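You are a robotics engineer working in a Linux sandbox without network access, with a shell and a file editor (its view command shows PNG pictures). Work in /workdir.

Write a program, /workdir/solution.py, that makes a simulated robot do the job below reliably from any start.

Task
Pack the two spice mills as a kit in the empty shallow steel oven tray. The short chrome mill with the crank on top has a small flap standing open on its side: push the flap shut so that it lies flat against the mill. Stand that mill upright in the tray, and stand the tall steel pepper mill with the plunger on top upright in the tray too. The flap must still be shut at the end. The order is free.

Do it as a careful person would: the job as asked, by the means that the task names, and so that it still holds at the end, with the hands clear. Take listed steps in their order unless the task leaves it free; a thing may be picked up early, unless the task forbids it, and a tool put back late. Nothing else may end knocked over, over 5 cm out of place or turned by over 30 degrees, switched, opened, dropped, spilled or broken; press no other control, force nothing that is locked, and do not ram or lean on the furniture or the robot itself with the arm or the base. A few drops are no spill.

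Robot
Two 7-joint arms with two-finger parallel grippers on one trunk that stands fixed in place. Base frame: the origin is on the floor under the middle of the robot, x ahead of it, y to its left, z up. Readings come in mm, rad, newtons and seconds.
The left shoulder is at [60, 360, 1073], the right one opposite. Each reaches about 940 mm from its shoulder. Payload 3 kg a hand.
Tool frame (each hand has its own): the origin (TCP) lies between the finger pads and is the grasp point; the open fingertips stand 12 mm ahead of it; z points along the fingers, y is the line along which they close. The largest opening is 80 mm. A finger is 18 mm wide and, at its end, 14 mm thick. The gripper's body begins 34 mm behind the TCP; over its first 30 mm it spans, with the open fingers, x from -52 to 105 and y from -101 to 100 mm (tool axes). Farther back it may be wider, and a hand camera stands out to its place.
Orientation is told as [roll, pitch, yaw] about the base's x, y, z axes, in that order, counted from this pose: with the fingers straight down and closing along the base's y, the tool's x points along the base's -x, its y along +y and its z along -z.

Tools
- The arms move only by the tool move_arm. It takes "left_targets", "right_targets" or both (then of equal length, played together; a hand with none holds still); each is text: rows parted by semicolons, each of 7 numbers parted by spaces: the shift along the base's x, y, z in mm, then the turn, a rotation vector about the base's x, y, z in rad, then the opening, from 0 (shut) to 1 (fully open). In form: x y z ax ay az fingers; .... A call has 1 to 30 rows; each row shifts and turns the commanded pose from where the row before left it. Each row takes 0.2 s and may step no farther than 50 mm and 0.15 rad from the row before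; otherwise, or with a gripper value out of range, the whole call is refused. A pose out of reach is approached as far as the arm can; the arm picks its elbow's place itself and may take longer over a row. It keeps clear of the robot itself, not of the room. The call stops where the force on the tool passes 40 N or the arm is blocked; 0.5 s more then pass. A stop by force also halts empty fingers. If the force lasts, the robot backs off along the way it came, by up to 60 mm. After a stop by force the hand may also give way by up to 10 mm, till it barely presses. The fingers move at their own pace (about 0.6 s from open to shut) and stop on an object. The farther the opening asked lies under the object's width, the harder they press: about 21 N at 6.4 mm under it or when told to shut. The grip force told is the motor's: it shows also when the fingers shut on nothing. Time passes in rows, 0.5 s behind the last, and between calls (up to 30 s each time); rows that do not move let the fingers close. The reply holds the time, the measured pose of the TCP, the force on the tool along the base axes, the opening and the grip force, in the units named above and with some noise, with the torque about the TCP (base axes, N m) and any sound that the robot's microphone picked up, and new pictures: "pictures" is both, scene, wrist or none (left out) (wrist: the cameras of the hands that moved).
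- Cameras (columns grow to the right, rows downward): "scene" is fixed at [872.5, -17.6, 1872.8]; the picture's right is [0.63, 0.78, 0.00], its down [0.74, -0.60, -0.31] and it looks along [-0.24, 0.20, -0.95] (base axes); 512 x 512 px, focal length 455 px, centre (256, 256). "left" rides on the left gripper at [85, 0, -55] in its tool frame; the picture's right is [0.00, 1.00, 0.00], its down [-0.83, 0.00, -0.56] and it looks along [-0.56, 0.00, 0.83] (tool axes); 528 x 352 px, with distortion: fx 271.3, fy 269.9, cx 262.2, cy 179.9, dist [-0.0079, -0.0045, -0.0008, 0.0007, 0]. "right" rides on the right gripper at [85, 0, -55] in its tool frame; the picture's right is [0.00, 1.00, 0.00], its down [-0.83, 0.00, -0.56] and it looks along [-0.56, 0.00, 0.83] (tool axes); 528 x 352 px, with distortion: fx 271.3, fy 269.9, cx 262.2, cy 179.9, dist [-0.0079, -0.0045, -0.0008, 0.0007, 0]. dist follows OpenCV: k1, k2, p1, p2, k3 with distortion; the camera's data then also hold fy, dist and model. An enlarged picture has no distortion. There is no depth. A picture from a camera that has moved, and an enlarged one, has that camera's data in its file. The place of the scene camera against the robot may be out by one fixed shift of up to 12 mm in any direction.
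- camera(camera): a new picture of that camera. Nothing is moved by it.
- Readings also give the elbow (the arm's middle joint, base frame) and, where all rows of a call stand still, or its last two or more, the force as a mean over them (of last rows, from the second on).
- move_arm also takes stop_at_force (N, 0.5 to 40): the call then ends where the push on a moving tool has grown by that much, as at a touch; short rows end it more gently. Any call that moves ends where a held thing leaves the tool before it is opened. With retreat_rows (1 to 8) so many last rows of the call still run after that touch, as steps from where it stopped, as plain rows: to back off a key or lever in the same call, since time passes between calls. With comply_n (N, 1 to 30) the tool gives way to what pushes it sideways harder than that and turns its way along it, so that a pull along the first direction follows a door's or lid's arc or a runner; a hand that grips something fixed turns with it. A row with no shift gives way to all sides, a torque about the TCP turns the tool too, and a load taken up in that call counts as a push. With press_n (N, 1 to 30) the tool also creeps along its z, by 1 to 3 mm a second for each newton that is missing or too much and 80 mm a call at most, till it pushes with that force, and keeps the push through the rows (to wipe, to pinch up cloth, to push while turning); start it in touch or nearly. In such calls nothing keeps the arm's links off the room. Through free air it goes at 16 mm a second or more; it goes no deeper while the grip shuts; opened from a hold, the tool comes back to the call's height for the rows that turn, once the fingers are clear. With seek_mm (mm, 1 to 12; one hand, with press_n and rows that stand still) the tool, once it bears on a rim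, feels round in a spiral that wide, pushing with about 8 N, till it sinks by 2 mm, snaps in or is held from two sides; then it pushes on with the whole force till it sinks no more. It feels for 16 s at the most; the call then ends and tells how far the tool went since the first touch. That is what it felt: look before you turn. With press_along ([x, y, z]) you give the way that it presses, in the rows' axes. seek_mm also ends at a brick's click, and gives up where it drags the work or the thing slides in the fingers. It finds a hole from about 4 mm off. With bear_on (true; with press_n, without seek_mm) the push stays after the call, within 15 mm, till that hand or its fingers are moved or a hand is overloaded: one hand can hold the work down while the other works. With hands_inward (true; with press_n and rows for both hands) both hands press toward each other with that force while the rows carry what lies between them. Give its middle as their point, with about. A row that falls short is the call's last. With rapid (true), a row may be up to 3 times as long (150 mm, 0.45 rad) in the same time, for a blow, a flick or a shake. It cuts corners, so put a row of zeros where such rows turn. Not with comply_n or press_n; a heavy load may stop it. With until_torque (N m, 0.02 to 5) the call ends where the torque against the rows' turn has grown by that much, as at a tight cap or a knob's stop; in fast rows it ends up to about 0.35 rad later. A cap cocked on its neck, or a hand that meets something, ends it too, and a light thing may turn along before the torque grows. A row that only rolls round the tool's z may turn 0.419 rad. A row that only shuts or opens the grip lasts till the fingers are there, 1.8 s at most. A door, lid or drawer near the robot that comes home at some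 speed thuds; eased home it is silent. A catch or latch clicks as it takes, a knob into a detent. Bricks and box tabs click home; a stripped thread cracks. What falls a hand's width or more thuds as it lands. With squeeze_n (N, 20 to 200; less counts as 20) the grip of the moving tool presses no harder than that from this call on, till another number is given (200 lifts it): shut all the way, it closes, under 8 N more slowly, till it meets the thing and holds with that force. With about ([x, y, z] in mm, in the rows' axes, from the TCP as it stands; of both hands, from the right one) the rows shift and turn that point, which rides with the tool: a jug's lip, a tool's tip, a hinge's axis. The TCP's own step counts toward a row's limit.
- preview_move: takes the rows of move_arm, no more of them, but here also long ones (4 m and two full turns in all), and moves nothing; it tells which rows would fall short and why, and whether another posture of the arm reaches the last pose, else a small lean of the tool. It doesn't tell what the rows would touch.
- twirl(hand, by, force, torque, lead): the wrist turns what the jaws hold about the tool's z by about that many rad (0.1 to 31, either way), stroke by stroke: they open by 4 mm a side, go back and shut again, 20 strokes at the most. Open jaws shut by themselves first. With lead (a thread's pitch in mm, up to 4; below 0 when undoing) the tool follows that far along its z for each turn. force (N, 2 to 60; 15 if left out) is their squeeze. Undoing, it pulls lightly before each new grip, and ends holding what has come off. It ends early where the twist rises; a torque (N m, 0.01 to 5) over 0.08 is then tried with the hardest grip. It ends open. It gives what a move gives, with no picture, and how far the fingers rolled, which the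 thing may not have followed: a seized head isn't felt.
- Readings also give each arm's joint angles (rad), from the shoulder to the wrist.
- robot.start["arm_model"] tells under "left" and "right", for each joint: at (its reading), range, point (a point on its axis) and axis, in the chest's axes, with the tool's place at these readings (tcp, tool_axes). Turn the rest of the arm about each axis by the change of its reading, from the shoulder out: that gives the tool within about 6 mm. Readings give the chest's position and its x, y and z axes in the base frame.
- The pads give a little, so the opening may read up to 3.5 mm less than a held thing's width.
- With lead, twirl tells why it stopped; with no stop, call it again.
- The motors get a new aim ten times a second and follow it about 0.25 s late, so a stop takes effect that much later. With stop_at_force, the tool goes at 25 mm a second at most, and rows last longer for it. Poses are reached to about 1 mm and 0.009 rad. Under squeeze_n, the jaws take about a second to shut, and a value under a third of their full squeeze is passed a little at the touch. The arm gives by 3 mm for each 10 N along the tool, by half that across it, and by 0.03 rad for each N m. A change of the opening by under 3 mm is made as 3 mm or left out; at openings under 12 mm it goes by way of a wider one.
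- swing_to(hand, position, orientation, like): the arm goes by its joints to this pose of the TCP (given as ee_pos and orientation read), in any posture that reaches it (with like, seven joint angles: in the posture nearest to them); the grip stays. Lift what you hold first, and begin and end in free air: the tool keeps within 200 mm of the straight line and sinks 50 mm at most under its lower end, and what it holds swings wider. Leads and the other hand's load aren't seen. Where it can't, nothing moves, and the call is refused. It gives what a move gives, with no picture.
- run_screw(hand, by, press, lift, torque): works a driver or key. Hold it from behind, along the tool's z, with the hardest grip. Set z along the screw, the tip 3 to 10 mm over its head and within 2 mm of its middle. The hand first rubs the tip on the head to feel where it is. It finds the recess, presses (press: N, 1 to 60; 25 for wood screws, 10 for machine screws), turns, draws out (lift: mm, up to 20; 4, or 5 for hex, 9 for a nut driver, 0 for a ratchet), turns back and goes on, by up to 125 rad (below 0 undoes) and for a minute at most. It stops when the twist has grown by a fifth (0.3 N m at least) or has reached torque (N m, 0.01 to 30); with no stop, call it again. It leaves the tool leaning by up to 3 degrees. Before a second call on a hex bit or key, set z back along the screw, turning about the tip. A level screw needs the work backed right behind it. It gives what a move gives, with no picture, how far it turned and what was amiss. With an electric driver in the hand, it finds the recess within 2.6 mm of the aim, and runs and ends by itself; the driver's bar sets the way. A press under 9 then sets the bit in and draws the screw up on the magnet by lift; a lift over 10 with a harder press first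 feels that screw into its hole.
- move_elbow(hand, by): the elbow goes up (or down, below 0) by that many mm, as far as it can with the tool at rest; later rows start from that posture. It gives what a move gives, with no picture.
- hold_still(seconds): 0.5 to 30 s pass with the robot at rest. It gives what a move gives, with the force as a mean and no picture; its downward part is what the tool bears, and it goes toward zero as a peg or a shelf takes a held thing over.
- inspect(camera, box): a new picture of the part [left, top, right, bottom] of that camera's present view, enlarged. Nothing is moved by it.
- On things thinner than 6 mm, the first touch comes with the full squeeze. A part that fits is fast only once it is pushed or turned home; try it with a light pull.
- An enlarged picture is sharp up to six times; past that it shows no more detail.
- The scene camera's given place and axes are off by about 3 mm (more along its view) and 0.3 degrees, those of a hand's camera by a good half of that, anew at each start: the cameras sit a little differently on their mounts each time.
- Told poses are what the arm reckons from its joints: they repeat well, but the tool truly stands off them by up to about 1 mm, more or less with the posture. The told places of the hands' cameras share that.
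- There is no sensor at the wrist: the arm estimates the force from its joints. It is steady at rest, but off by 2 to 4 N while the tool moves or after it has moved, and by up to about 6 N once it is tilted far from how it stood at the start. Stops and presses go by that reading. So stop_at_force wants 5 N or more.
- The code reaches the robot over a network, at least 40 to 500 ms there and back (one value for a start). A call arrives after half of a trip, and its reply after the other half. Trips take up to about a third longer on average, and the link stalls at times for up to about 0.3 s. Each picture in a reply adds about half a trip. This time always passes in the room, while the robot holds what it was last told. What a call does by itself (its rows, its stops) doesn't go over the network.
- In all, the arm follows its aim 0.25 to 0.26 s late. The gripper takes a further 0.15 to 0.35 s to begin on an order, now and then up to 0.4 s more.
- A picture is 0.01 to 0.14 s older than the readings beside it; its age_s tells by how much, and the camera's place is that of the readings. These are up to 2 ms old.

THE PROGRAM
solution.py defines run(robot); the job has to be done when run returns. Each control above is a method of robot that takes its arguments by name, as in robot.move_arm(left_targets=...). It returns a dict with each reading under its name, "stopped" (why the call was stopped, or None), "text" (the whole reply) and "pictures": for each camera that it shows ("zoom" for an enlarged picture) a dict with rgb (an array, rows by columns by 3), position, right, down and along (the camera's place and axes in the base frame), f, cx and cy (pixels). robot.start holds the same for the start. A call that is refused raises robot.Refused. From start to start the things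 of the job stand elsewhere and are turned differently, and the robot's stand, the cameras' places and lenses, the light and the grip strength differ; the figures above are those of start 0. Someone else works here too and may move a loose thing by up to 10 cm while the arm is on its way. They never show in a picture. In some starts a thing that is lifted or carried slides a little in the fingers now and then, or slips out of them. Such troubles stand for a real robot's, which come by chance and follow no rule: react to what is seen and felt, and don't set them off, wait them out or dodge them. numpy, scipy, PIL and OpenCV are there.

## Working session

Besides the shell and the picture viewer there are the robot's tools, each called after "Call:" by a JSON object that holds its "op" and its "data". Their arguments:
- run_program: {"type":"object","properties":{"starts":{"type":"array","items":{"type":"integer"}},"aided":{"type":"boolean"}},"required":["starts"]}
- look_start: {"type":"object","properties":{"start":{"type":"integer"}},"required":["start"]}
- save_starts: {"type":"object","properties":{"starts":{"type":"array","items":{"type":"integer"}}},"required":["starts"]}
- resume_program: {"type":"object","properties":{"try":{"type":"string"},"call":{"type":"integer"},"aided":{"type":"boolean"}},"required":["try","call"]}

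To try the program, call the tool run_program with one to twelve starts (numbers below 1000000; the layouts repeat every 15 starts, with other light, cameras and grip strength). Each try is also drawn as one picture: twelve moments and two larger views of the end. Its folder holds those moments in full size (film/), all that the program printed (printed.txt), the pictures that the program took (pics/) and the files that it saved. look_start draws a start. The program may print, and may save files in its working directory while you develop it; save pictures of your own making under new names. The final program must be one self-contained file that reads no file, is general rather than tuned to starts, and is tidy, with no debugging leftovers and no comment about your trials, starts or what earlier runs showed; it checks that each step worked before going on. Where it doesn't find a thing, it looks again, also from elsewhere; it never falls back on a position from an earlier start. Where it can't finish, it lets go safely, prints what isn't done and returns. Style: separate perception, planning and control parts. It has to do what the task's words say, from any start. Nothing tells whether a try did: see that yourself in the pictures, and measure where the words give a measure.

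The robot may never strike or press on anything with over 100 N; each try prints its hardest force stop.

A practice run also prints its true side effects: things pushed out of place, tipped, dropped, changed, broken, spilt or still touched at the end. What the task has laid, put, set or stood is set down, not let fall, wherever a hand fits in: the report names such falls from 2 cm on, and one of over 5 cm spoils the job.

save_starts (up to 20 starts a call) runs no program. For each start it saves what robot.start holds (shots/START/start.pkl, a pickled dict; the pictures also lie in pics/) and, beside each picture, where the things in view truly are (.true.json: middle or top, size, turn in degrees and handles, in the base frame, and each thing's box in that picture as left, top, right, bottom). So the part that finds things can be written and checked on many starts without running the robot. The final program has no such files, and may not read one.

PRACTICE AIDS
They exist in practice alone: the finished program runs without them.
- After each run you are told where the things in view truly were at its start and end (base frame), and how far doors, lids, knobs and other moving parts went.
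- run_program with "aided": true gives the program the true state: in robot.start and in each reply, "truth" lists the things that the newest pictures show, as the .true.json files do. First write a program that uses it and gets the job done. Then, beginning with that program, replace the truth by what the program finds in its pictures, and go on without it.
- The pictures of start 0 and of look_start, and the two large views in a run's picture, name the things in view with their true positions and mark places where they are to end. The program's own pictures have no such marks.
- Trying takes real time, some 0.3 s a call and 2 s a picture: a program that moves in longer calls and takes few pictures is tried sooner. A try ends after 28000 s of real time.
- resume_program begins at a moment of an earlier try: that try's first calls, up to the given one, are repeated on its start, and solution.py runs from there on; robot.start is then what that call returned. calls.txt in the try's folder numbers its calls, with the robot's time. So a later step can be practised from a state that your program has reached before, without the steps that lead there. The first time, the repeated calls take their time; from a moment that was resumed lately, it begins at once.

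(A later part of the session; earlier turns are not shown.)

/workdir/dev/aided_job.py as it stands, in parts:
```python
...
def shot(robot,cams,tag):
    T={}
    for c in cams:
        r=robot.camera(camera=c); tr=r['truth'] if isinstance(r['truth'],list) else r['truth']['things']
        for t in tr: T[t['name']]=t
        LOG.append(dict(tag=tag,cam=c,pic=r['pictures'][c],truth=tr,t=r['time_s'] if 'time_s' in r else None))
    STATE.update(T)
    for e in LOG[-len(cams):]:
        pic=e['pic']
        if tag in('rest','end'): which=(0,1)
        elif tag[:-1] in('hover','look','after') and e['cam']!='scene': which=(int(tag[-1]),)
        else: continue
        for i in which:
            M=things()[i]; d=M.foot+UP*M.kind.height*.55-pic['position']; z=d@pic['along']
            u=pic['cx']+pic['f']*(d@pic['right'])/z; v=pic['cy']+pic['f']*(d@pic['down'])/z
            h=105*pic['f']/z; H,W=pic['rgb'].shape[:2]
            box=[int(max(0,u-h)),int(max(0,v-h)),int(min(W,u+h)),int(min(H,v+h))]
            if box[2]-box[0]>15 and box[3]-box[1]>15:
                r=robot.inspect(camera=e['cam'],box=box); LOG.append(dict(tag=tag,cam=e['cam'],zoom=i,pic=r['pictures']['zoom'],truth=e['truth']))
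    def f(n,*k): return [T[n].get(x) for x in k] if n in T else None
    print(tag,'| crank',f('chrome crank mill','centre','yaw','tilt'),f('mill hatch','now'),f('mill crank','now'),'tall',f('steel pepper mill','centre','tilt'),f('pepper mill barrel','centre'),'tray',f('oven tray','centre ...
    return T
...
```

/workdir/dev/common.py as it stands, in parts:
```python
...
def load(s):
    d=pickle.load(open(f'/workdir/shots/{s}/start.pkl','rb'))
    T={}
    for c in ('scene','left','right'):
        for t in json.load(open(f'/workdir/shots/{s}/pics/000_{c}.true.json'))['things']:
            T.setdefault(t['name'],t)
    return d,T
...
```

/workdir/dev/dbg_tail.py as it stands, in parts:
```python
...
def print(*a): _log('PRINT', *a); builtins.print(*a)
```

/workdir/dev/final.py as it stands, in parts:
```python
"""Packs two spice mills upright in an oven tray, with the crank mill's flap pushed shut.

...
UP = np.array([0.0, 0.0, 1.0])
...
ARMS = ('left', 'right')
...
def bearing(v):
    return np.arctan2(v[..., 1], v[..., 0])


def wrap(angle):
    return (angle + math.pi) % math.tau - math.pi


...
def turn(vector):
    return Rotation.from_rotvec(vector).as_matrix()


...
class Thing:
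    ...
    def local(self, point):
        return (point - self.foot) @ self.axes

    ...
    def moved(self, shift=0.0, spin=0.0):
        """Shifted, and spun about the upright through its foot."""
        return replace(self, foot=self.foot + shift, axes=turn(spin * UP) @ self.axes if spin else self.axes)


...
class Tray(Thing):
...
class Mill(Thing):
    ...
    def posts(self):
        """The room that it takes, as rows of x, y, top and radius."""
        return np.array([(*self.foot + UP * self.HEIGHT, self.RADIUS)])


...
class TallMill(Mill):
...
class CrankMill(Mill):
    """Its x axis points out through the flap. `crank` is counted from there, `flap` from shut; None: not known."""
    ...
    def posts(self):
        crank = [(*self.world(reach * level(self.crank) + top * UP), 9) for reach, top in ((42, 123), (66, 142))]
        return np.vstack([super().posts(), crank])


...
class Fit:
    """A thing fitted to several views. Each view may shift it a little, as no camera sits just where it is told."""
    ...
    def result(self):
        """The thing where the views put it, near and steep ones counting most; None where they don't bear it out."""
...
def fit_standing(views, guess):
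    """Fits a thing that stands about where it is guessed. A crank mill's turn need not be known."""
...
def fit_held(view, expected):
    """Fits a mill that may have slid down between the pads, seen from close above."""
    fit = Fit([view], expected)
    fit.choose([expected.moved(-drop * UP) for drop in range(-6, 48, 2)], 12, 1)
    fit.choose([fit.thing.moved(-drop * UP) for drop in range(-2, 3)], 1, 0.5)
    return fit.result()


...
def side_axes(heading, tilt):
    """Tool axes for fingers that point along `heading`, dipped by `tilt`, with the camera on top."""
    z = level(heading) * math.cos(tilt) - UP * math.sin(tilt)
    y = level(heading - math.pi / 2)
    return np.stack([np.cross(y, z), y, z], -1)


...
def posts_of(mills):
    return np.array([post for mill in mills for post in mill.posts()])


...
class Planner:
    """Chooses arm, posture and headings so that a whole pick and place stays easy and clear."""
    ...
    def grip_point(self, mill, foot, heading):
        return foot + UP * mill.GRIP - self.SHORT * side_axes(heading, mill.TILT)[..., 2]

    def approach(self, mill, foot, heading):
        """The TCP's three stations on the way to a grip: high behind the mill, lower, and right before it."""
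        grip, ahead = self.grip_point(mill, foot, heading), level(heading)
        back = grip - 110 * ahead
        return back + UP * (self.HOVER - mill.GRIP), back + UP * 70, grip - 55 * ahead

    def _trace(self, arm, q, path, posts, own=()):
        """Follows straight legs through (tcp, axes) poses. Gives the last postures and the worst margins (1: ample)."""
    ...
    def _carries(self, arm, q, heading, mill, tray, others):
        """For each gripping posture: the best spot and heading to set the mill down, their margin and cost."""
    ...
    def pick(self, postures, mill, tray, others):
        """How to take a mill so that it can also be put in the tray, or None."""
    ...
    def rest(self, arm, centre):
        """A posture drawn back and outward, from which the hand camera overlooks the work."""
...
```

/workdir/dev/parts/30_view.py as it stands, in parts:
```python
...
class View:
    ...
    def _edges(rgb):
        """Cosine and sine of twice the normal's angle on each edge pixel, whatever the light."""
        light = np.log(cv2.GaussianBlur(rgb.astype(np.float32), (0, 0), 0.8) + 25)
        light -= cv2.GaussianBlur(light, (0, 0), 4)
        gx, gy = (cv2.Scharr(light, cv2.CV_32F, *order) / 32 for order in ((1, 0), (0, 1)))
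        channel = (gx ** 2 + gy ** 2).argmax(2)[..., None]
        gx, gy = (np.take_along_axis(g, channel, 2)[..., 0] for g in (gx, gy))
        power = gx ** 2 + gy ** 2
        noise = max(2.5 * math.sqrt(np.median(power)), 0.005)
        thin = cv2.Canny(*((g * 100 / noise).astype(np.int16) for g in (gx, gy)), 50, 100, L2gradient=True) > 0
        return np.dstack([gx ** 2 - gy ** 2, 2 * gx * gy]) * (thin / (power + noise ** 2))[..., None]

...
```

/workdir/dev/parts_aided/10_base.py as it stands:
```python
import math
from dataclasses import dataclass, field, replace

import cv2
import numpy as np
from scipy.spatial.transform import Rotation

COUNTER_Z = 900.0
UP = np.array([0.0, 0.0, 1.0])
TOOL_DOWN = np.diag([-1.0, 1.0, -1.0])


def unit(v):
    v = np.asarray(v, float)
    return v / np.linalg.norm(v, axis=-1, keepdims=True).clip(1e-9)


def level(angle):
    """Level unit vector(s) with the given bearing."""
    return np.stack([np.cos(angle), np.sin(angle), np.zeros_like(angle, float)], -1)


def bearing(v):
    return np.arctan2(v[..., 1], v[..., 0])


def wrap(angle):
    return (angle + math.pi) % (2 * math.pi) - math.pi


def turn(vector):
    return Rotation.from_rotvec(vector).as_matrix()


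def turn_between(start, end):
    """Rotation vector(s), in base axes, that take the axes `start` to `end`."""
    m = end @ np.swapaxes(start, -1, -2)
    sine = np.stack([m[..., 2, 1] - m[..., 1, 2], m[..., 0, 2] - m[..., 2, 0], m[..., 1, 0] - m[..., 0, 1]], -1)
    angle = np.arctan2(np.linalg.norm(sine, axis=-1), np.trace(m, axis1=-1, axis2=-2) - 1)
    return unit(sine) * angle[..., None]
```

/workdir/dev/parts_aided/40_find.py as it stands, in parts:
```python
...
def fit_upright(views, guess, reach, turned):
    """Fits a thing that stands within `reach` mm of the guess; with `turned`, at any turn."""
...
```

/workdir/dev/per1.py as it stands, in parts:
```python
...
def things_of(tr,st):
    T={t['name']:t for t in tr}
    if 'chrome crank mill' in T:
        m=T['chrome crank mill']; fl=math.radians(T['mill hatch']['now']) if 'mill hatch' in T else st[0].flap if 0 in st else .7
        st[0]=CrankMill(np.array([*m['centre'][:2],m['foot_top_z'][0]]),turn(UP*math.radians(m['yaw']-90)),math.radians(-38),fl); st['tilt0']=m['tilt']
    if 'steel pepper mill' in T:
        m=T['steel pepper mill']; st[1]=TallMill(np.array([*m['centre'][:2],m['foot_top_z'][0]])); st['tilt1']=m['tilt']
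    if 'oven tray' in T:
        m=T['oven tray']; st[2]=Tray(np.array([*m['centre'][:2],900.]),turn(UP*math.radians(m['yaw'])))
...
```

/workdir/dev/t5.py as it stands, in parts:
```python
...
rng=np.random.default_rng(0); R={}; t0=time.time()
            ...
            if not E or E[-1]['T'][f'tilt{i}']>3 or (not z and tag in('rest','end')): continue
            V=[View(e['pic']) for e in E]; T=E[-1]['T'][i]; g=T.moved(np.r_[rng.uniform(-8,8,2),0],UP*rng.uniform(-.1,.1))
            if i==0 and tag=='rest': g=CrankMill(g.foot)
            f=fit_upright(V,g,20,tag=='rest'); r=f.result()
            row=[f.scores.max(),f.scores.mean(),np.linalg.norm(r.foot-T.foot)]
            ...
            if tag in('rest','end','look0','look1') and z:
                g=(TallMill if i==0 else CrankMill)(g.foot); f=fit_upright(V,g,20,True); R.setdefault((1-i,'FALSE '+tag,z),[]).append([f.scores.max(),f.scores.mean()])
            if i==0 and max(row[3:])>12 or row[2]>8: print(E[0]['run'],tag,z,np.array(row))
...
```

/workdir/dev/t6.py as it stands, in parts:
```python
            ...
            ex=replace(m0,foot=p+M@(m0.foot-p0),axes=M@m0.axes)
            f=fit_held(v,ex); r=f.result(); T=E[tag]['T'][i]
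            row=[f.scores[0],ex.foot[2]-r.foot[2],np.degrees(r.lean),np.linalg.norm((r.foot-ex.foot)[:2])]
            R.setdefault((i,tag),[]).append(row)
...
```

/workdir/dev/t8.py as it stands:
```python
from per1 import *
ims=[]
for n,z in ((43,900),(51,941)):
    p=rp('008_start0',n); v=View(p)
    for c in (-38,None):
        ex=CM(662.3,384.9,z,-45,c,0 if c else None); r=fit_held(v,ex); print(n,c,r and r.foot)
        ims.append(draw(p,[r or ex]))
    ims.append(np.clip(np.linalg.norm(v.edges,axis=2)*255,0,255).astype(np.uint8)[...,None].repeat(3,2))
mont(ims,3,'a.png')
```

View /workdir/dev/a.png

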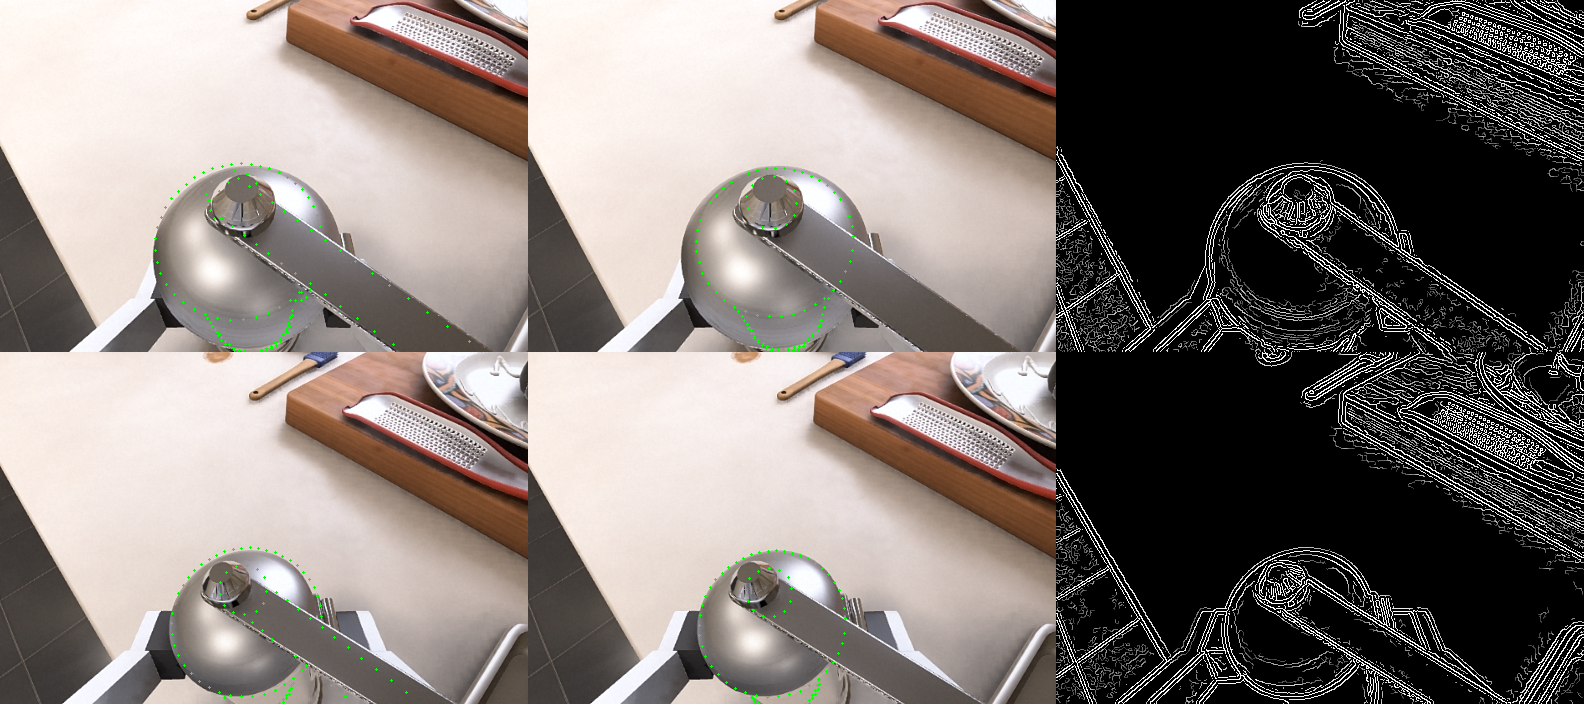

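```bash
cd /workdir/dev; python3 - <<'E'
s=open('parts/30_view.py').read()
a=s.index("        light = np.log("); b=s.index("        power = gx")
s=s[:a]+'''        light = np.log(cv2.GaussianBlur(rgb.astype(np.float32), (0, 0), 0.8) + 25)
        slopes = np.array([cv2.Scharr(light, cv2.CV_32F, *order) / 32 for order in ((1, 0), (0, 1))])
        shading = np.array([cv2.GaussianBlur(slope, (0, 0), 4) for slope in slopes])
        sharp = (1 - (slopes * shading).sum(0) / (slopes ** 2).sum(0).clip(1e-9)).clip(0, 1) * slopes
        gx, gy = np.take_along_axis(sharp, (sharp ** 2).sum(0).argmax(2)[None, ..., None], 3)[..., 0]
'''+s[b:]
open('parts/30_view.py','w').write(s)
for f in ('t5.py',):
    s=open(f).read().replace("f=fit_upright(V,g,20,tag=='rest'); r=f.result()","f=FS(V,g); r=f.result() or f.thing").replace("f=fit_upright(V,g,20,True)","f=FS(V,g)").replace("UP*rng.uniform(-.1,.1)","rng.uniform(-.1,.1)")
    s=s.replace("if i==0 and tag=='rest': g","if i==0 and tag in('rest','end'): g")
    open(f,'w').write(s)
s=open('t6.py').read().replace("f=fit_held(v,ex); r=f.result()","f=FH(v,ex); r=f.result() or f.thing").replace("np.degrees(r.lean)","0")
open('t6.py','w').write(s)
s=open('per1.py').read()+'''
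_res=Fit.result
def _keep(self):
    global LAST; LAST=self; return _res(self)
Fit.result=_keep
def FS(V,g): fit_standing(V,g); return LAST
def FH(v,g): fit_held(v,g); return LAST
'''
open('per1.py','w').write(s)
E
python3 t8.py; export OMP_NUM_THREADS=1 OPENBLAS_NUM_THREADS=1; (python3 t6.py '00[67]_*' > o0.txt 2>&1 & python3 t5.py '007_*' > o1.txt 2>&1; wait); tail -16 o0.txt; grep -E "^007|FALSE|look|rest|end|hover|front" o1.txt; python3 t8.py >/dev/null
```

```text
43 -38 [661.8 386.4 899. ]
43 None [666.3 392.4 890. ]
51 -38 [661.8 389.4 919. ]
51 None [661.3 389.4 919. ]
007_start2701 0 over [ 0.47 16.    0.    3.16] [564.  34. 920.] [569.06  36.84 921.62] 7
007_start2701 0 down [ 0.41 26.    0.    0.  ] [565.  34. 904.] [567.    34.84 894.05] 6
(0, 'down') 24 min [ 0.41 -4.  ] med [0.74 0.   0.   1.58] max [ 0.89 26.    0.    3.61]
(0, 'grip') 24 min [ 0.69 -3.  ] med [0.75 0.   0.   1.58] max [0.91 2.   0.   3.54]
(0, 'lift') 24 min [ 0.71 -3.  ] med [0.75 0.   0.   1.58] max [0.89 2.   0.   3.54]
(0, 'over') 24 min [ 0.47 -4.  ] med [0.76 0.   0.   1.58] max [ 0.89 16.    0.    3.16]
(1, 'down') 23 min [ 0.74 -4.  ] med [0.8  0.   0.   2.06] max [0.86 4.   0.   3.16]
(1, 'grip') 23 min [ 0.73 -4.  ] med [0.79 0.   0.   2.06] max [0.87 4.   0.   3.5 ]
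(1, 'lift') 23 min [ 0.73 -4.  ] med [0.8  0.   0.   2.06] max [0.86 4.   0.   3.5 ]
(1, 'over') 23 min [ 0.71 -4.  ] med [0.81 0.   0.   2.06] max [0.85 4.   0.   3.16]
37.658297300338745
(0, 'FALSE end', True) 11 min [0.26 0.23] med [0.31 0.26] max [0.37 0.29]
(0, 'FALSE look1', True) 11 min [0.23 0.23] med [0.31 0.31] max [0.34 0.34]
(0, 'FALSE rest', True) 12 min [0.26 0.2 ] med [0.28 0.23] max [0.37 0.26]
(0, 'end', True) 11 min [0.63 0.55] med [0.74 0.58 3.53 0.   0.   0.  ] max [ 0.81  0.62  6.17  1.    1.   10.  ]
(0, 'front0', False) 12 min [0.52 0.52] med [0.6  0.6  2.07 0.57 0.57 0.  ] max [0.67 0.67 3.32 3.07 3.07 0.  ]
(0, 'hover0', False) 12 min [0.39 0.39] med [0.52 0.52 1.4  0.6  0.6  0.  ] max [0.64 0.64 2.94 1.39 1.39 0.  ]
(0, 'hover0', True) 12 min [0.55 0.55] med [0.63 0.63 1.86 0.44 0.44 0.  ] max [0.71 0.71 3.05 1.53 1.53 0.  ]
(0, 'look0', False) 12 min [0.42 0.42] med [0.52 0.52 1.66 0.65 0.65 0.  ] max [0.62 0.62 3.64 1.69 1.69 0.  ]
(0, 'look0', True) 12 min [0.48 0.48] med [0.54 0.54 1.54 0.56 0.56 0.  ] max [0.65 0.65 3.69 1.58 1.58 0.  ]
(0, 'rest', True) 12 min [0.72 0.55] med [0.77 0.6  3.88 1.   1.   0.  ] max [0.84 0.63 6.89 1.   1.   5.  ]
(1, 'FALSE end', True) 11 min [0.27 0.17] med [0.4  0.22] max [0.47 0.25]
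(1, 'FALSE look0', True) 12 min [0.1 0.1] med [0.15 0.15] max [0.29 0.29]
(1, 'FALSE rest', True) 12 min [0.14 0.11] med [0.25 0.16] max [0.35 0.2 ]
(1, 'end', True) 11 min [0.8  0.68] med [0.88 0.72 3.13] max [0.94 0.73 6.25]
(1, 'front1', False) 11 min [0.49 0.49] med [0.66 0.66 2.01] max [0.8  0.8  3.62]
(1, 'hover1', False) 11 min [0.52 0.52] med [0.64 0.64 1.72] max [0.69 0.69 3.92]
(1, 'hover1', True) 11 min [0.61 0.61] med [0.69 0.69 1.82] max [0.77 0.77 3.48]
(1, 'look1', False) 11 min [0.51 0.51] med [0.64 0.64 1.91] max [0.69 0.69 3.5 ]
(1, 'look1', True) 11 min [0.6 0.6] med [0.66 0.66 1.8 ] max [0.73 0.73 3.56]
(1, 'rest', True) 12 min [0.8  0.68] med [0.87 0.72 3.23] max [0.94 0.75 5.15]
```

View /workdir/dev/a.png

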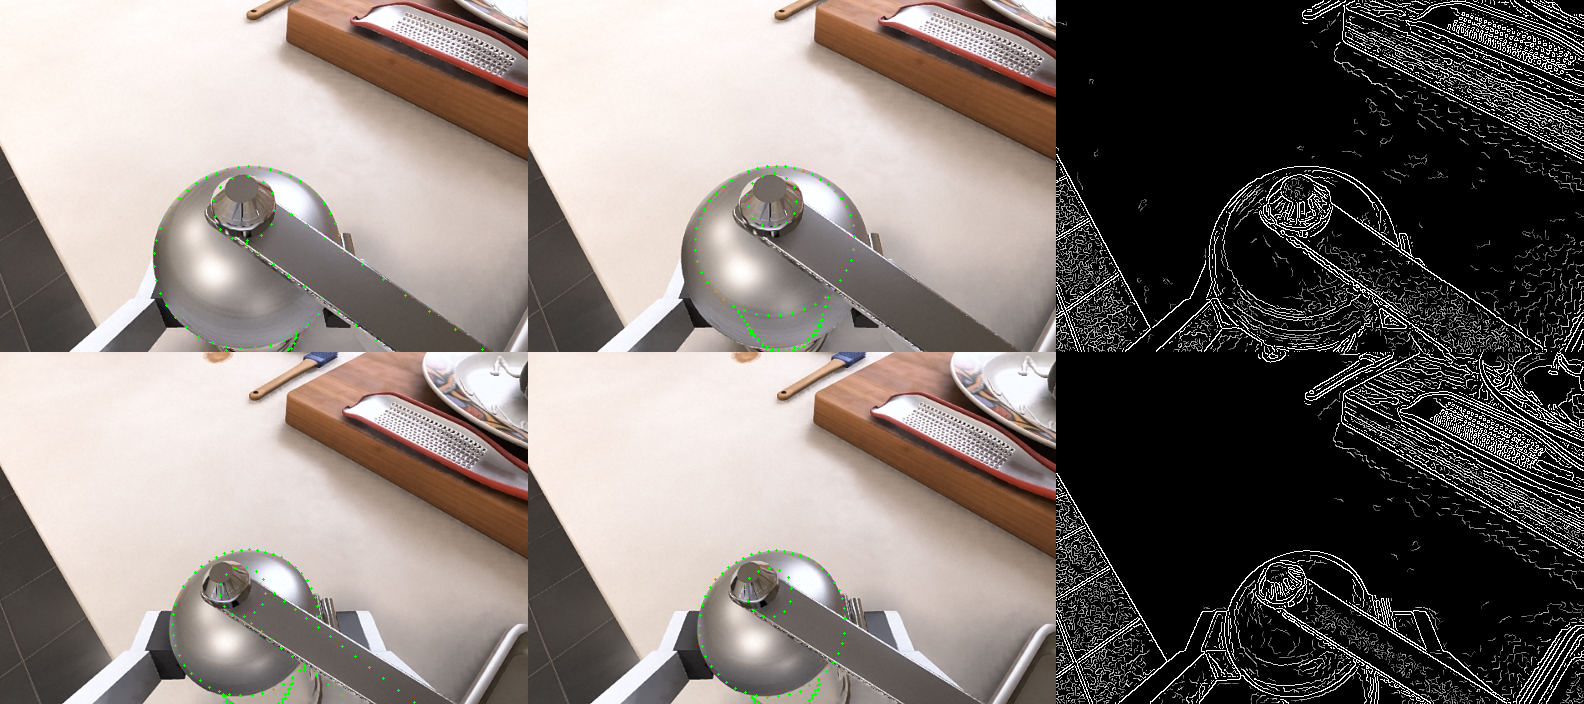

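```bash
cd /workdir; grep -nE "SURVEY|Pick|PRINT|jaws|held" runs/008_start0/dbg.txt | cut -c1-170 | awk '{k=$0; sub(/^[0-9]+:/,"",k); sub(/clear.*/,"",k); if(k!=p) print; p=k}' | tail -22; grep -n "fit" runs/008_start0/dbg.txt | tail -42 | head -30 | cut -c1-100;  grep -E "lift0|over0|grip0|jaws" runs/005_start0/dbg.txt runs/005_start0/printed.txt | cut -c1-150
```

```text
28:  held True slide 8 clear 8.9 
31:  held True slide 7 clear 9.4 
32:  left jaws 79.9 
37:PRINT crank mill: it does not sit well in the fingers; looking again.
41:SURVEY (Tray[726.9 154.8 900. ] y86, (TallMill[ 801.1 -211.6  900. ] y0, CrankMill[674.5 375.4 900. ] y-34 c-38 f10)) [9.2s]
42:Pick left h56 side1 sc0.25 q[ -98.  -51.  123.  220.  -91.   90. -134.] [2.5s]
52:  left jaws 46.9 
59:  held True slide 0 clear 40.7 
165:  left jaws 79.9 
170:PRINT crank mill: no place for it was found in the tray; looking again.
174:SURVEY (Tray[727.1 154.8 900. ] y86, (TallMill[ 800.9 -211.8  900. ] y0, CrankMill[672.2 377.6 900. ] y-35 c-38 f5)) [8.7s]
175:Pick left h55 side1 sc0.26 q[ -99.  -58.  120.  224.  -85.   82. -138.] [2.4s]
185:  left jaws 46.9 
192:  held True slide 0 clear 42.8 
209:  left jaws 79.9 
216:SURVEY (Tray[726.7 154.9 900. ] y86, (TallMill[ 801.1 -211.6  900. ] y0, CrankMill[731.1 220.5 904. ] y-49 c-38 f5)) [9.9s]
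217:Pick right h42 side0 sc0.14 q[ -5.   1.   6. 206. 177.  72. 110.] [5.5s]
225:  right jaws 52.1 
232:  held True slide 0 clear 42.2 
255:  right jaws 79.9 
262:SURVEY (Tray[726.6 154.8 900. ] y86, (TallMill[722.7  91.6 904. ] y0, CrankMill[731.2 220.3 904. ] y-49 c-38 f5)) [10.7s]
263:PRINT Done: both mills stand in the tray, the flap is shut.
157:    fit [91.] CrankMill[669.4 377.9 901.1] y-37 c-38 f0 
160:    fit [90.] CrankMill[669.8 377.8 900. ] y-37 c-38 f0 
163:    fit [90.] CrankMill[669.8 377.7 900. ] y-37 c-38 f0 
171:    fit [81. 79. 75.] Tray[727.1 154.8 900. ] y86 
172:    fit [86. 71. 75.] TallMill[ 800.9 -211.8  900. ] y0 
173:    fit [77. 60. 50.] CrankMill[672.2 377.6 900. ] y-35 c-38 f5 
176:    fit [72.] CrankMill[669.2 377.6 900. ] y-36 c-38 f5 
177:    fit [85. 74.] TallMill[ 800.5 -210.8  900. ] y0 
179:    fit [63.] CrankMill[668.7 377.6 900. ] y-36 c-38 f5 
181:    fit [72.] CrankMill[669.2 377.6 900. ] y-37 c-38 f5 
186:    fit [91.] CrankMill[667.7 378.6 901. ] y-37 c-38 f0 
187:    fit [74. 72.] Tray[726.2 156.2 900. ] y86 
188:    fit [86. 70.] TallMill[ 801.  -210.7  900. ] y0 
191:    fit [91.] CrankMill[668.4 379.2 941.8] y-37 c-38 f0 
194:    fit [90.] CrankMill[683.2 339.6 943.3] y-40 c-38 f0 
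197:    fit [92.] CrankMill[698.8 299.5 942.6] y-44 c-38 f0 
200:    fit [90.] CrankMill[713.6 260.4 942.3] y-47 c-38 f0 
203:    fit [91.] CrankMill[729.1 221.5 942.9] y-50 c-38 f0 
205:    fit [60. 69.] Tray[725.3 155.7 900. ] y86 
207:    fit [90.] CrankMill[728.8 222.  903.8] y-50 c-38 f0 
213:    fit [81. 73. 66.] Tray[726.7 154.9 900. ] y86 
214:    fit [86. 70. 76.] TallMill[ 801.1 -211.6  900. ] y0 
215:    fit [77. 62. 52.] CrankMill[731.1 220.5 904. ] y-49 c-38 f5 
218:    fit [78.] TallMill[ 801.1 -211.6  900. ] y0 
219:    fit [76. 61. 55.] CrankMill[731.5 219.6 904. ] y-50 c-38 f5 
221:    fit [76.] TallMill[ 801.1 -211.6  900. ] y0 
223:    fit [83.] TallMill[ 801.6 -211.6  900. ] y0 
226:    fit [87.] TallMill[ 803.1 -213.1  900. ] y0 
227:    fit [81. 73. 64.] Tray[726.8 152.4 900. ] y86 
228:    fit [77. 62.] CrankMill[731.5 220.5 904. ] y-49 c-38 f5 
runs/005_start0/printed.txt:hover0 | crank [[665.0, 385.0, 957.0], 47.0, 0] [40.0] [-0.0] tall [[800.0, -210.0, 944.0], 0] None tray [[725.0, 155.0, 9
runs/005_start0/printed.txt:  left jaws 46.9 F [-1.6 -2.6 -1.4]
runs/005_start0/printed.txt:grip0 | crank [[665.0, 385.0, 958.0], 46.0, 0] [-0.0] [-0.0] tall [[800.0, -210.0, 944.0], 0] None tray [[725.0, 155.0, 90
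runs/005_start0/printed.txt:lift0 | crank [[665.0, 385.0, 993.0], 46.0, 0] [-0.0] [-0.0] tall [[800.0, -210.0, 944.0], 0] None tray [[725.0, 155.0, 90
runs/005_start0/printed.txt:over0 | crank [[727.0, 220.0, 995.0], 26.0, 1] [-0.0] [-0.0] tall [[800.0, -210.0, 944.0], 0] [[800.0, -210.0, 1026.0]] tr
runs/005_start0/printed.txt:  left jaws 79.9 F [-1.2 -4.8  0.3]
runs/005_start0/printed.txt:  right jaws 52.1 F [ 0.8 -0.9 -2.8]
runs/005_start0/printed.txt:  right jaws 79.9 F [ 0.3  0.8 -2.1]grep: runs/005_start0/dbg.txt: No such file or directory
```

```bash
cd /workdir/dev; cat > plantest.py <<'E'
import pickle,time,os,sys
os.chdir('/tmp'); sys.path.insert(0,'/workdir/dev')
exec(open('/workdir/dev/final.py').read())
from common import load
for a in sys.argv[1:]: exec(a)
tot=[]
for s in range(15):
    d,T=load(s); m=T.get('chrome crank mill')
    if m is None or 'oven tray' not in T or not (T.get('steel pepper mill') or T.get('pepper mill barrel')):
        L=pickle.load(open(sorted(__import__('glob').glob(f'/workdir/runs/00[56]_start{s}/log.pkl'))[0],'rb')); T={t['name']:t for e in L[:3] for t in e['truth']}; m=T['chrome crank mill']
    A=CrankMill(np.array([*m['centre'][:2],900.]),turn(UP*math.radians(m['yaw']-90)),-.66,.7)
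    b=T.get('steel pepper mill') or T['pepper mill barrel']; B=TallMill(np.array([*b['centre'][:2],900.]))
    tr=Tray(np.array([*T['oven tray']['centre'][:2],900.])).moved(spin=math.radians(T['oven tray']['yaw']))
    P=Planner(d,bearing(tr.foot)); post={n:P.rest(n,tr.foot) for n in ARMS}; out=f'{s:2d}'
    for k in (0,1):
        M,O=(A,B) if k==0 else (B,A)
        t=time.time(); p=P.pick(post,M,tr,[O]); t=time.time()-t
        if not p: out+=' | NONE'; continue
        ax=side_axes(p.heading,M.TILT); path=[(x[None],ax[None]) for x in (*P.approach(M,M.foot,p.heading),P.grip_point(M,M.foot,p.heading))]
        q,mg=P._trace(p.arm,p.posture[None],path,posts_of([O]),M.posts())
        sp,end,m2,c2=(a[0] for a in P._carries(p.arm,q,np.array([p.heading]),M,tr,posts_of([O])))
        out+=f' | {p.arm[0]} h{math.degrees(wrap(p.heading-P.facing)):4.0f} s{p.flap_side:2d} m{mg[0]:.2f} -> {tr.local(sp)[:2].round()} h{math.degrees(wrap(end-P.facing)):4.0f} m{m2:.2f} sc{p.score:5.2f} {t:.0f}s'
        tot.append((min(mg[0],m2),p.score))
        if k==0: A=replace(A,foot=sp).moved(spin=end-p.heading)
    print(out,flush=True)
print(np.mean(tot,0),np.min(tot,0))
E
export OMP_NUM_THREADS=1 OPENBLAS_NUM_THREADS=1; (python3 plantest.py > o0.txt 2>&1 & python3 plantest.py TallMill.GRIP=145. > o1.txt 2>&1; wait); cat o0.txt; cut -d'|' -f3 o1.txt
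```

```text
 0 | l h  35 s 1 m0.97 -> [-62.   0.] h  30 m0.96 sc 0.27 3s | r h  30 s 0 m1.00 -> [ 62. -28.] h  45 m1.00 sc 0.07 7s
 1 | r h   9 s 1 m1.00 -> [ 62. -28.] h   0 m1.00 sc 0.19 3s | l h -90 s 0 m1.00 -> [-62. -28.] h-105 m0.79 sc-0.66 4s
 2 | r h  36 s-1 m1.00 -> [62.  0.] h  15 m1.00 sc 0.01 2s | r h  90 s 0 m1.00 -> [-62.  28.] h  90 m1.00 sc 0.07 5s
 3 | l h  43 s 1 m1.00 -> [-62.   0.] h  45 m1.00 sc 0.20 2s | r h -15 s 0 m1.00 -> [ 62. -28.] h   0 m1.00 sc 0.21 5s
 4 | l h  50 s-1 m1.00 -> [62.  0.] h  30 m1.00 sc 0.31 4s | l h  15 s 0 m1.00 -> [-62.  -0.] h  30 m1.00 sc 0.08 4s
 5 | l h -56 s-1 m1.00 -> [62. -0.] h -45 m1.00 sc 0.22 2s | r h -15 s 0 m1.00 -> [-62.   0.] h   0 m1.00 sc 0.20 2s
 6 | l h -64 s-1 m1.00 -> [62.  0.] h -60 m1.00 sc 0.11 2s | r h -15 s 0 m1.00 -> [-62.  28.] h   0 m1.00 sc 0.11 6s
 7 | l h -33 s 1 m1.00 -> [62.  0.] h -60 m1.00 sc 0.19 2s | l h  15 s 0 m1.00 -> [-62.  -0.] h  15 m1.00 sc 0.12 5s
 8 | l h -49 s-1 m1.00 -> [-62. -28.] h -45 m0.99 sc 0.10 2s | r h -15 s 0 m1.00 -> [62.  0.] h -15 m1.00 sc 0.25 8s
 9 | l h  37 s 1 m0.97 -> [-62.   0.] h  30 m1.00 sc 0.34 3s | r h  60 s 0 m1.00 -> [62. -0.] h  90 m1.00 sc 0.10 5s
10 | l h -40 s-1 m0.84 -> [-62.  -0.] h -45 m1.00 sc 0.15 2s | r h -15 s 0 m1.00 -> [ 62. -28.] h   0 m0.89 sc 0.10 4s
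11 | l h -66 s 1 m1.00 -> [ 62. -28.] h -90 m0.91 sc 0.08 2s | l h  30 s 0 m1.00 -> [-62.   0.] h  30 m1.00 sc 0.33 6s
12 | r h  24 s-1 m1.00 -> [ 62. -28.] h   0 m1.00 sc 0.05 3s | l h  15 s 0 m0.99 -> [-62.  28.] h  45 m0.40 sc-0.61 5s
13 | l h -88 s-1 m1.00 -> [-62.  -0.] h -90 m1.00 sc 0.08 3s | r h -15 s 0 m1.00 -> [62.  0.] h   0 m1.00 sc 0.25 6s
14 | l h  57 s-1 m1.00 -> [62.  0.] h  45 m1.00 sc 0.22 3s | r h -15 s 0 m1.00 -> [-62.  28.] h   0 m0.98 sc 0.17 4s
[0.95759161 0.11004313] [ 0.40163037 -0.65761031]
 r h -15 s 0 m1.00 -> [ 62. -28.] h   0 m0.87 sc-0.01 4s
 r h  30 s 0 m1.00 -> [-62.   0.] h  75 m1.00 sc 0.14 4s
 r h  90 s 0 m1.00 -> [-62.  28.] h  90 m1.00 sc 0.07 6s
 r h -15 s 0 m1.00 -> [ 62. -28.] h   0 m1.00 sc 0.21 4s
 l h  15 s 0 m1.00 -> [-62.  -0.] h  30 m1.00 sc 0.09 4s
 r h -15 s 0 m1.00 -> [-62.   0.] h   0 m1.00 sc 0.20 2s
 r h -15 s 0 m1.00 -> [-62.  28.] h   0 m1.00 sc 0.11 4s
 r h -15 s 0 m1.00 -> [-75.  -0.] h   0 m0.99 sc 0.14 4s
 r h -15 s 0 m1.00 -> [62.  0.] h -15 m1.00 sc 0.25 8s
 l h  15 s 0 m0.92 -> [ 62. -28.] h  45 m0.66 sc-0.40 5s
 r h -15 s 0 m1.00 -> [ 62. -28.] h   0 m1.00 sc 0.21 4s
 l h  30 s 0 m1.00 -> [-62.   0.] h  30 m1.00 sc 0.33 6s
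 l h  15 s 0 m1.00 -> [-62.  28.] h  45 m0.61 sc-0.40 4s
 r h -15 s 0 m1.00 -> [62.  0.] h -15 m1.00 sc 0.25 7s
 r h -15 s 0 m1.00 -> [-62.  28.] h   0 m1.00 sc 0.17 4s
[0.95959407 0.12913563] [ 0.6062833  -0.40087766]
```

```bash
cd /workdir/dev; ls; wc -l parts/*.py; cat parts/10_base.py parts/20_things.py parts/30_view.py
```

```text
a.png
aided_job.py
b.png
build.sh
common.py
dbg_head.py
dbg_tail.py
ex1.py
ex2.py
ex3.py
feas.py
feas2.py
final.py
kin0.py
kin1.py
lib0.py
m0.png
m12.png
m18.png
m6.png
mont.py
o0.txt
o1.txt
parts
parts_aided
per0.py
per1.py
plantest.py
pv.py
summ.sh
t1.py
t2.py
t3.py
t4.py
t5.py
t6.py
t7.py
t8.py
   66 parts/10_base.py
  121 parts/20_things.py
   84 parts/30_view.py
  142 parts/40_find.py
  278 parts/50_plan.py
   64 parts/60_arm.py
  267 parts/70_job.py
 1022 total
"""Packs two spice mills upright in an oven tray, with the crank mill's flap pushed shut.

Each mill is taken from the side. The crank mill is met square to its flap, so that one finger
pushes the flap shut before the jaws close over it. Lengths are in mm, angles in radians.
"""
import math
from dataclasses import dataclass, field, replace

import cv2
import numpy as np
from scipy import ndimage
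from scipy.spatial.transform import Rotation

COUNTER_Z = 900.0
UP = np.array([0.0, 0.0, 1.0])
TOOL_DOWN = np.diag([-1.0, 1.0, -1.0])
HAND_CAMERA_AT = np.array([85.0, 0.0, -55.0])
HAND_CAMERA_AXES = np.array([[0, 1, 0], [-0.8266, 0, -0.5628], [-0.5628, 0, 0.8266]])
ARMS = ('left', 'right')
CAMERAS = ('scene', *ARMS)


# ---------------------------------------------------------------- geometry

def unit(v):
    v = np.asarray(v, float)
    return v / np.linalg.norm(v, axis=-1, keepdims=True).clip(1e-9)


def level(angle):
    """Level unit vector(s) with the given bearing."""
    return np.stack([np.cos(angle), np.sin(angle), np.zeros_like(angle, float)], -1)


def bearing(v):
    return np.arctan2(v[..., 1], v[..., 0])


def wrap(angle):
    return (angle + math.pi) % math.tau - math.pi


def angles(first, last, step):
    """A range given in degrees, both ends included."""
    return np.radians(np.arange(first, last + step / 2, step))


def apart(a, b):
    """Level distance between points."""
    return np.linalg.norm((a - b)[..., :2], axis=-1)


def at_height(point, z):
    return np.array([point[0], point[1], z])


def turn(vector):
    return Rotation.from_rotvec(vector).as_matrix()


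def turn_between(start, end):
    """Rotation vector(s), in base axes, that take the axes `start` to `end`."""
    m = end @ np.swapaxes(start, -1, -2)
    sine = np.stack([m[..., 2, 1] - m[..., 1, 2], m[..., 0, 2] - m[..., 2, 0], m[..., 1, 0] - m[..., 0, 1]], -1)
    angle = np.arctan2(np.linalg.norm(sine, axis=-1), np.trace(m, axis1=-1, axis2=-2) - 1)
    return unit(sine) * angle[..., None]


# ---------------------------------------------------------------- the things

def lathe(*profile, sides=32):
    """Corners of a turned solid, from (radius, height) pairs."""
    ring = level(np.arange(sides) * math.tau / sides)
    return np.concatenate([radius * ring + height * UP for radius, height in profile])


def block(xs, ys, zs):
    return np.array([(x, y, z) for x in xs for y in ys for z in zs], float)


def plate(half_length, half_width, corner, height):
    """Corners of a level rounded rectangle."""
    arc = level((np.arange(24) + 0.5) * math.tau / 24)
    return corner * arc + np.sign(arc) * (half_length - corner, half_width - corner, 0) + height * UP


@dataclass(frozen=True, eq=False)
class Thing:
    """The middle of a thing's underside and its own axes. Each kind tells its shape as convex `parts`."""

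    foot: np.ndarray
    axes: np.ndarray = field(default_factory=lambda: np.eye(3))
    solid = True

    @property
    def yaw(self):
        return bearing(self.axes[:, 0])

    def world(self, local):
        return self.foot + local @ self.axes.T

    def local(self, point):
        return (point - self.foot) @ self.axes

    def corners(self):
        return self.world(np.vstack(self.parts()))

    def moved(self, shift=0.0, spin=0.0):
        """Shifted, and spun about the upright through its foot."""
        return replace(self, foot=self.foot + shift, axes=turn(spin * UP) @ self.axes if spin else self.axes)


@dataclass(frozen=True, eq=False)
class Tray(Thing):
    name = 'oven tray'
    solid = False
    FLOOR, WALL = 4.0, 13.0
    HALF = np.array([122.0, 82.0])

    def parts(self):
        return [plate(*self.HALF + self.WALL, 22, 15.5), plate(*self.HALF, 13, self.FLOOR)]

    def inset(self, point):
        """How far inside the edge of the tray's floor a point lies."""
        return (self.HALF - np.abs(self.local(point)[..., :2])).min(-1)

    def ground(self, point):
        """The point's place on the tray's floor or on the counter."""
        return at_height(point, COUNTER_Z + self.FLOOR * (self.inset(point) > 0))

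    def holds(self, mill):
        return self.inset(mill.foot) > mill.RADIUS - 6

    def rim_under(self, mill):
        return abs(self.inset(mill.foot) + self.WALL / 2) < mill.RADIUS + self.WALL / 2 + 5


@dataclass(frozen=True, eq=False)
class Mill(Thing):
    """GRIP is the height at which it is held, TILT how far the fingers dip, WIDTH what the jaws then read."""

    flap_open = False

    def posts(self):
        """The room that it takes, as rows of x, y, top and radius."""
        return np.array([(*self.foot + UP * self.HEIGHT, self.RADIUS)])


@dataclass(frozen=True, eq=False)
class TallMill(Mill):
    name = 'tall pepper mill'
    HEIGHT, RADIUS, GRIP, TILT, WIDTH = 205.0, 27.0, 132.0, math.radians(14), 52.0

    def parts(self):
        return [lathe((24.5, 0), (24.5, 36)), lathe((24, 36), (24, 71)), lathe((26.5, 71), (26.5, 161)),
                lathe((26.5, 161), (26.5, 164)), lathe((26.5, 164), (26.5, 176.5), (20, 183)),
                lathe((11, 181), (11, 202), (9, 204.5), sides=16)]


@dataclass(frozen=True, eq=False)
class CrankMill(Mill):
    """Its x axis points out through the flap. `crank` is counted from there, `flap` from shut; None: not known."""

    crank: float | None = None
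    flap: float | None = None
    name = 'crank mill'
    HEIGHT, RADIUS, GRIP, TILT, WIDTH = 131.0, 26.0, 67.0, math.radians(20), 46.5
    USUAL_CRANK, USUAL_FLAP = math.radians(-38), math.radians(40)

    @property
    def flap_open(self):
        return self.flap > math.radians(17)

    def parts(self):
        parts = [lathe((24, 0), (23.5, 4)), lathe((23, 2), (20.5, 95)),
                 lathe((22.7, 104), (22.7, 106), (20, 110), (10, 113)), lathe((6, 119), (6, 124), (2, 130), sides=12)]
        if self.crank is not None:
            bar = np.vstack([block([-4], [-5, 5], [119.5, 121.5]), block([64], [-3.5, 3.5], [119.5, 121.5])])
            knob = lathe((4, 120), (5.5, 132), (5.5, 136), (1, 140), sides=12) + (66, 0, 0)
            parts += [part @ turn(self.crank * UP).T for part in (bar, knob)]
        if self.flap is not None:
            parts.append(block([0, 1], [-8.5, 8.5], [0, 38]) @ turn([0, self.flap, 0]).T + (22.3, 0, 57))
        return parts

    def posts(self):
        crank = [(*self.world(reach * level(self.crank) + top * UP), 9) for reach, top in ((42, 123), (66, 142))]
        return np.vstack([super().posts(), crank])


# ---------------------------------------------------------------- perception

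class View:
    """One picture: its camera, and the thin edges in it with their directions."""

    def __init__(self, picture):
        rgb, (cx, cy) = picture['rgb'], (picture['cx'] - 0.5, picture['cy'] - 0.5)
        lens = np.array([[picture['f'], 0, cx], [0, picture.get('fy', picture['f']), cy], [0, 0, 1]])
        self.size = rgb.shape[1::-1]
        if 'dist' in picture:
            maps = cv2.initUndistortRectifyMap(lens, np.array(picture['dist'], float), None, lens, self.size, cv2.CV_32FC2)
            rgb = cv2.remap(rgb, *maps, cv2.INTER_CUBIC, borderMode=cv2.BORDER_REPLICATE)
        self.eye = np.array(picture['position'], float)
        self.axes = np.array([picture[key] for key in ('right', 'down', 'along')], float)
        self.matrix = lens @ self.axes
        self.focal = picture['f']
        self.edges = self._edges(rgb)
        self.fields = {}

    @staticmethod
    def _edges(rgb):
        """Cosine and sine of twice the normal's angle on each edge pixel, whatever the light."""
        light = np.log(cv2.GaussianBlur(rgb.astype(np.float32), (0, 0), 0.8) + 25)
        slopes = np.array([cv2.Scharr(light, cv2.CV_32F, *order) / 32 for order in ((1, 0), (0, 1))])
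        shading = np.array([cv2.GaussianBlur(slope, (0, 0), 4) for slope in slopes])
        sharp = (1 - (slopes * shading).sum(0) / (slopes ** 2).sum(0).clip(1e-9)).clip(0, 1) * slopes
        gx, gy = np.take_along_axis(sharp, (sharp ** 2).sum(0).argmax(2)[None, ..., None], 3)[..., 0]
        power = gx ** 2 + gy ** 2
        noise = max(2.5 * math.sqrt(np.median(power)), 0.005)
        thin = cv2.Canny(*((g * 100 / noise).astype(np.int16) for g in (gx, gy)), 50, 100, L2gradient=True) > 0
        return np.dstack([gx ** 2 - gy ** 2, 2 * gx * gy]) * (thin / (power + noise ** 2))[..., None]

    def _field(self, blur):
        if blur not in self.fields:
            spread = cv2.GaussianBlur(self.edges, (0, 0), blur) * (2.5 * blur)
            self.fields[blur] = spread / np.linalg.norm(spread, axis=2, keepdims=True).clip(1)
        return self.fields[blur]

    def project(self, points):
        d = (points - self.eye) @ self.matrix.T
        return d[..., :2] / d[..., 2:].clip(1)

    def shows(self, points):
        at = self.project(points)
        return np.all((at > 0) & (at < self.size), -1)

    def scale(self, point):
        """Pixels per mm at a point."""
        return self.focal / max((point - self.eye) @ self.axes[2], 30)

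    def support(self, outline, shifts, slack):
        """How well edges within `slack` mm back each point of an outline, for each shift: 0 by chance, 1 at best."""
        points, tangents = outline
        t = unit(self.project(points + tangents) - self.project(points)).astype(np.float32)
        own, moved = ((a @ self.matrix.T).T.astype(np.float32) for a in (points - self.eye, shifts))
        u, v, depth = own[:, None, :] + moved[:, :, None]
        depth = depth.clip(1)
        blur = max(round(2 * slack * self.scale(points.mean(0))) / 2, 1.0)
        found = cv2.remap(self._field(blur), u / depth, v / depth, cv2.INTER_LINEAR)
        return found[..., 0] * (t[:, 1] ** 2 - t[:, 0] ** 2) - found[..., 1] * (2 * t[:, 0] * t[:, 1])

    def outline(self, thing, spacing):
        """Points and tangents along the outlines of a thing's parts, without what nearer parts hide."""
        parts = sorted(map(thing.world, thing.parts()), key=lambda part: np.linalg.norm(part.mean(0) - self.eye))
        hulls, points, tangents = [], [], []
        for part in parts:
            order = cv2.convexHull(self.project(part).astype(np.float32), returnPoints=False)[:, 0]
            loop = part[np.r_[order, order[0]]]
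            sides, rays = np.diff(loop, axis=0), unit(loop[1:] - self.eye)
            run = np.r_[0, np.linalg.norm(sides - rays * (sides * rays).sum(1)[:, None], axis=1).cumsum()]
            marks = np.arange(spacing / 2, run[-1], spacing)
            rim = np.stack([np.interp(marks, run, column) for column in loop.T], 1)
            seen, at = np.ones(len(rim), bool), self.project(rim)
            for normals, offsets in hulls:
                seen &= (at @ normals.T - offsets).max(1) > 0
            if thing.solid:
                hull = self.project(loop)
                normals = unit(np.diff(hull, axis=0))[:, ::-1] * (1, -1)
                hulls.append((normals, (normals * hull[1:]).sum(1) + 0.3 * self.scale(loop[0])))
            points.append(rim[seen])
            tangents.append(unit(sides)[np.searchsorted(run, marks) - 1][seen])
        return np.concatenate(points), np.concatenate(tangents)
```

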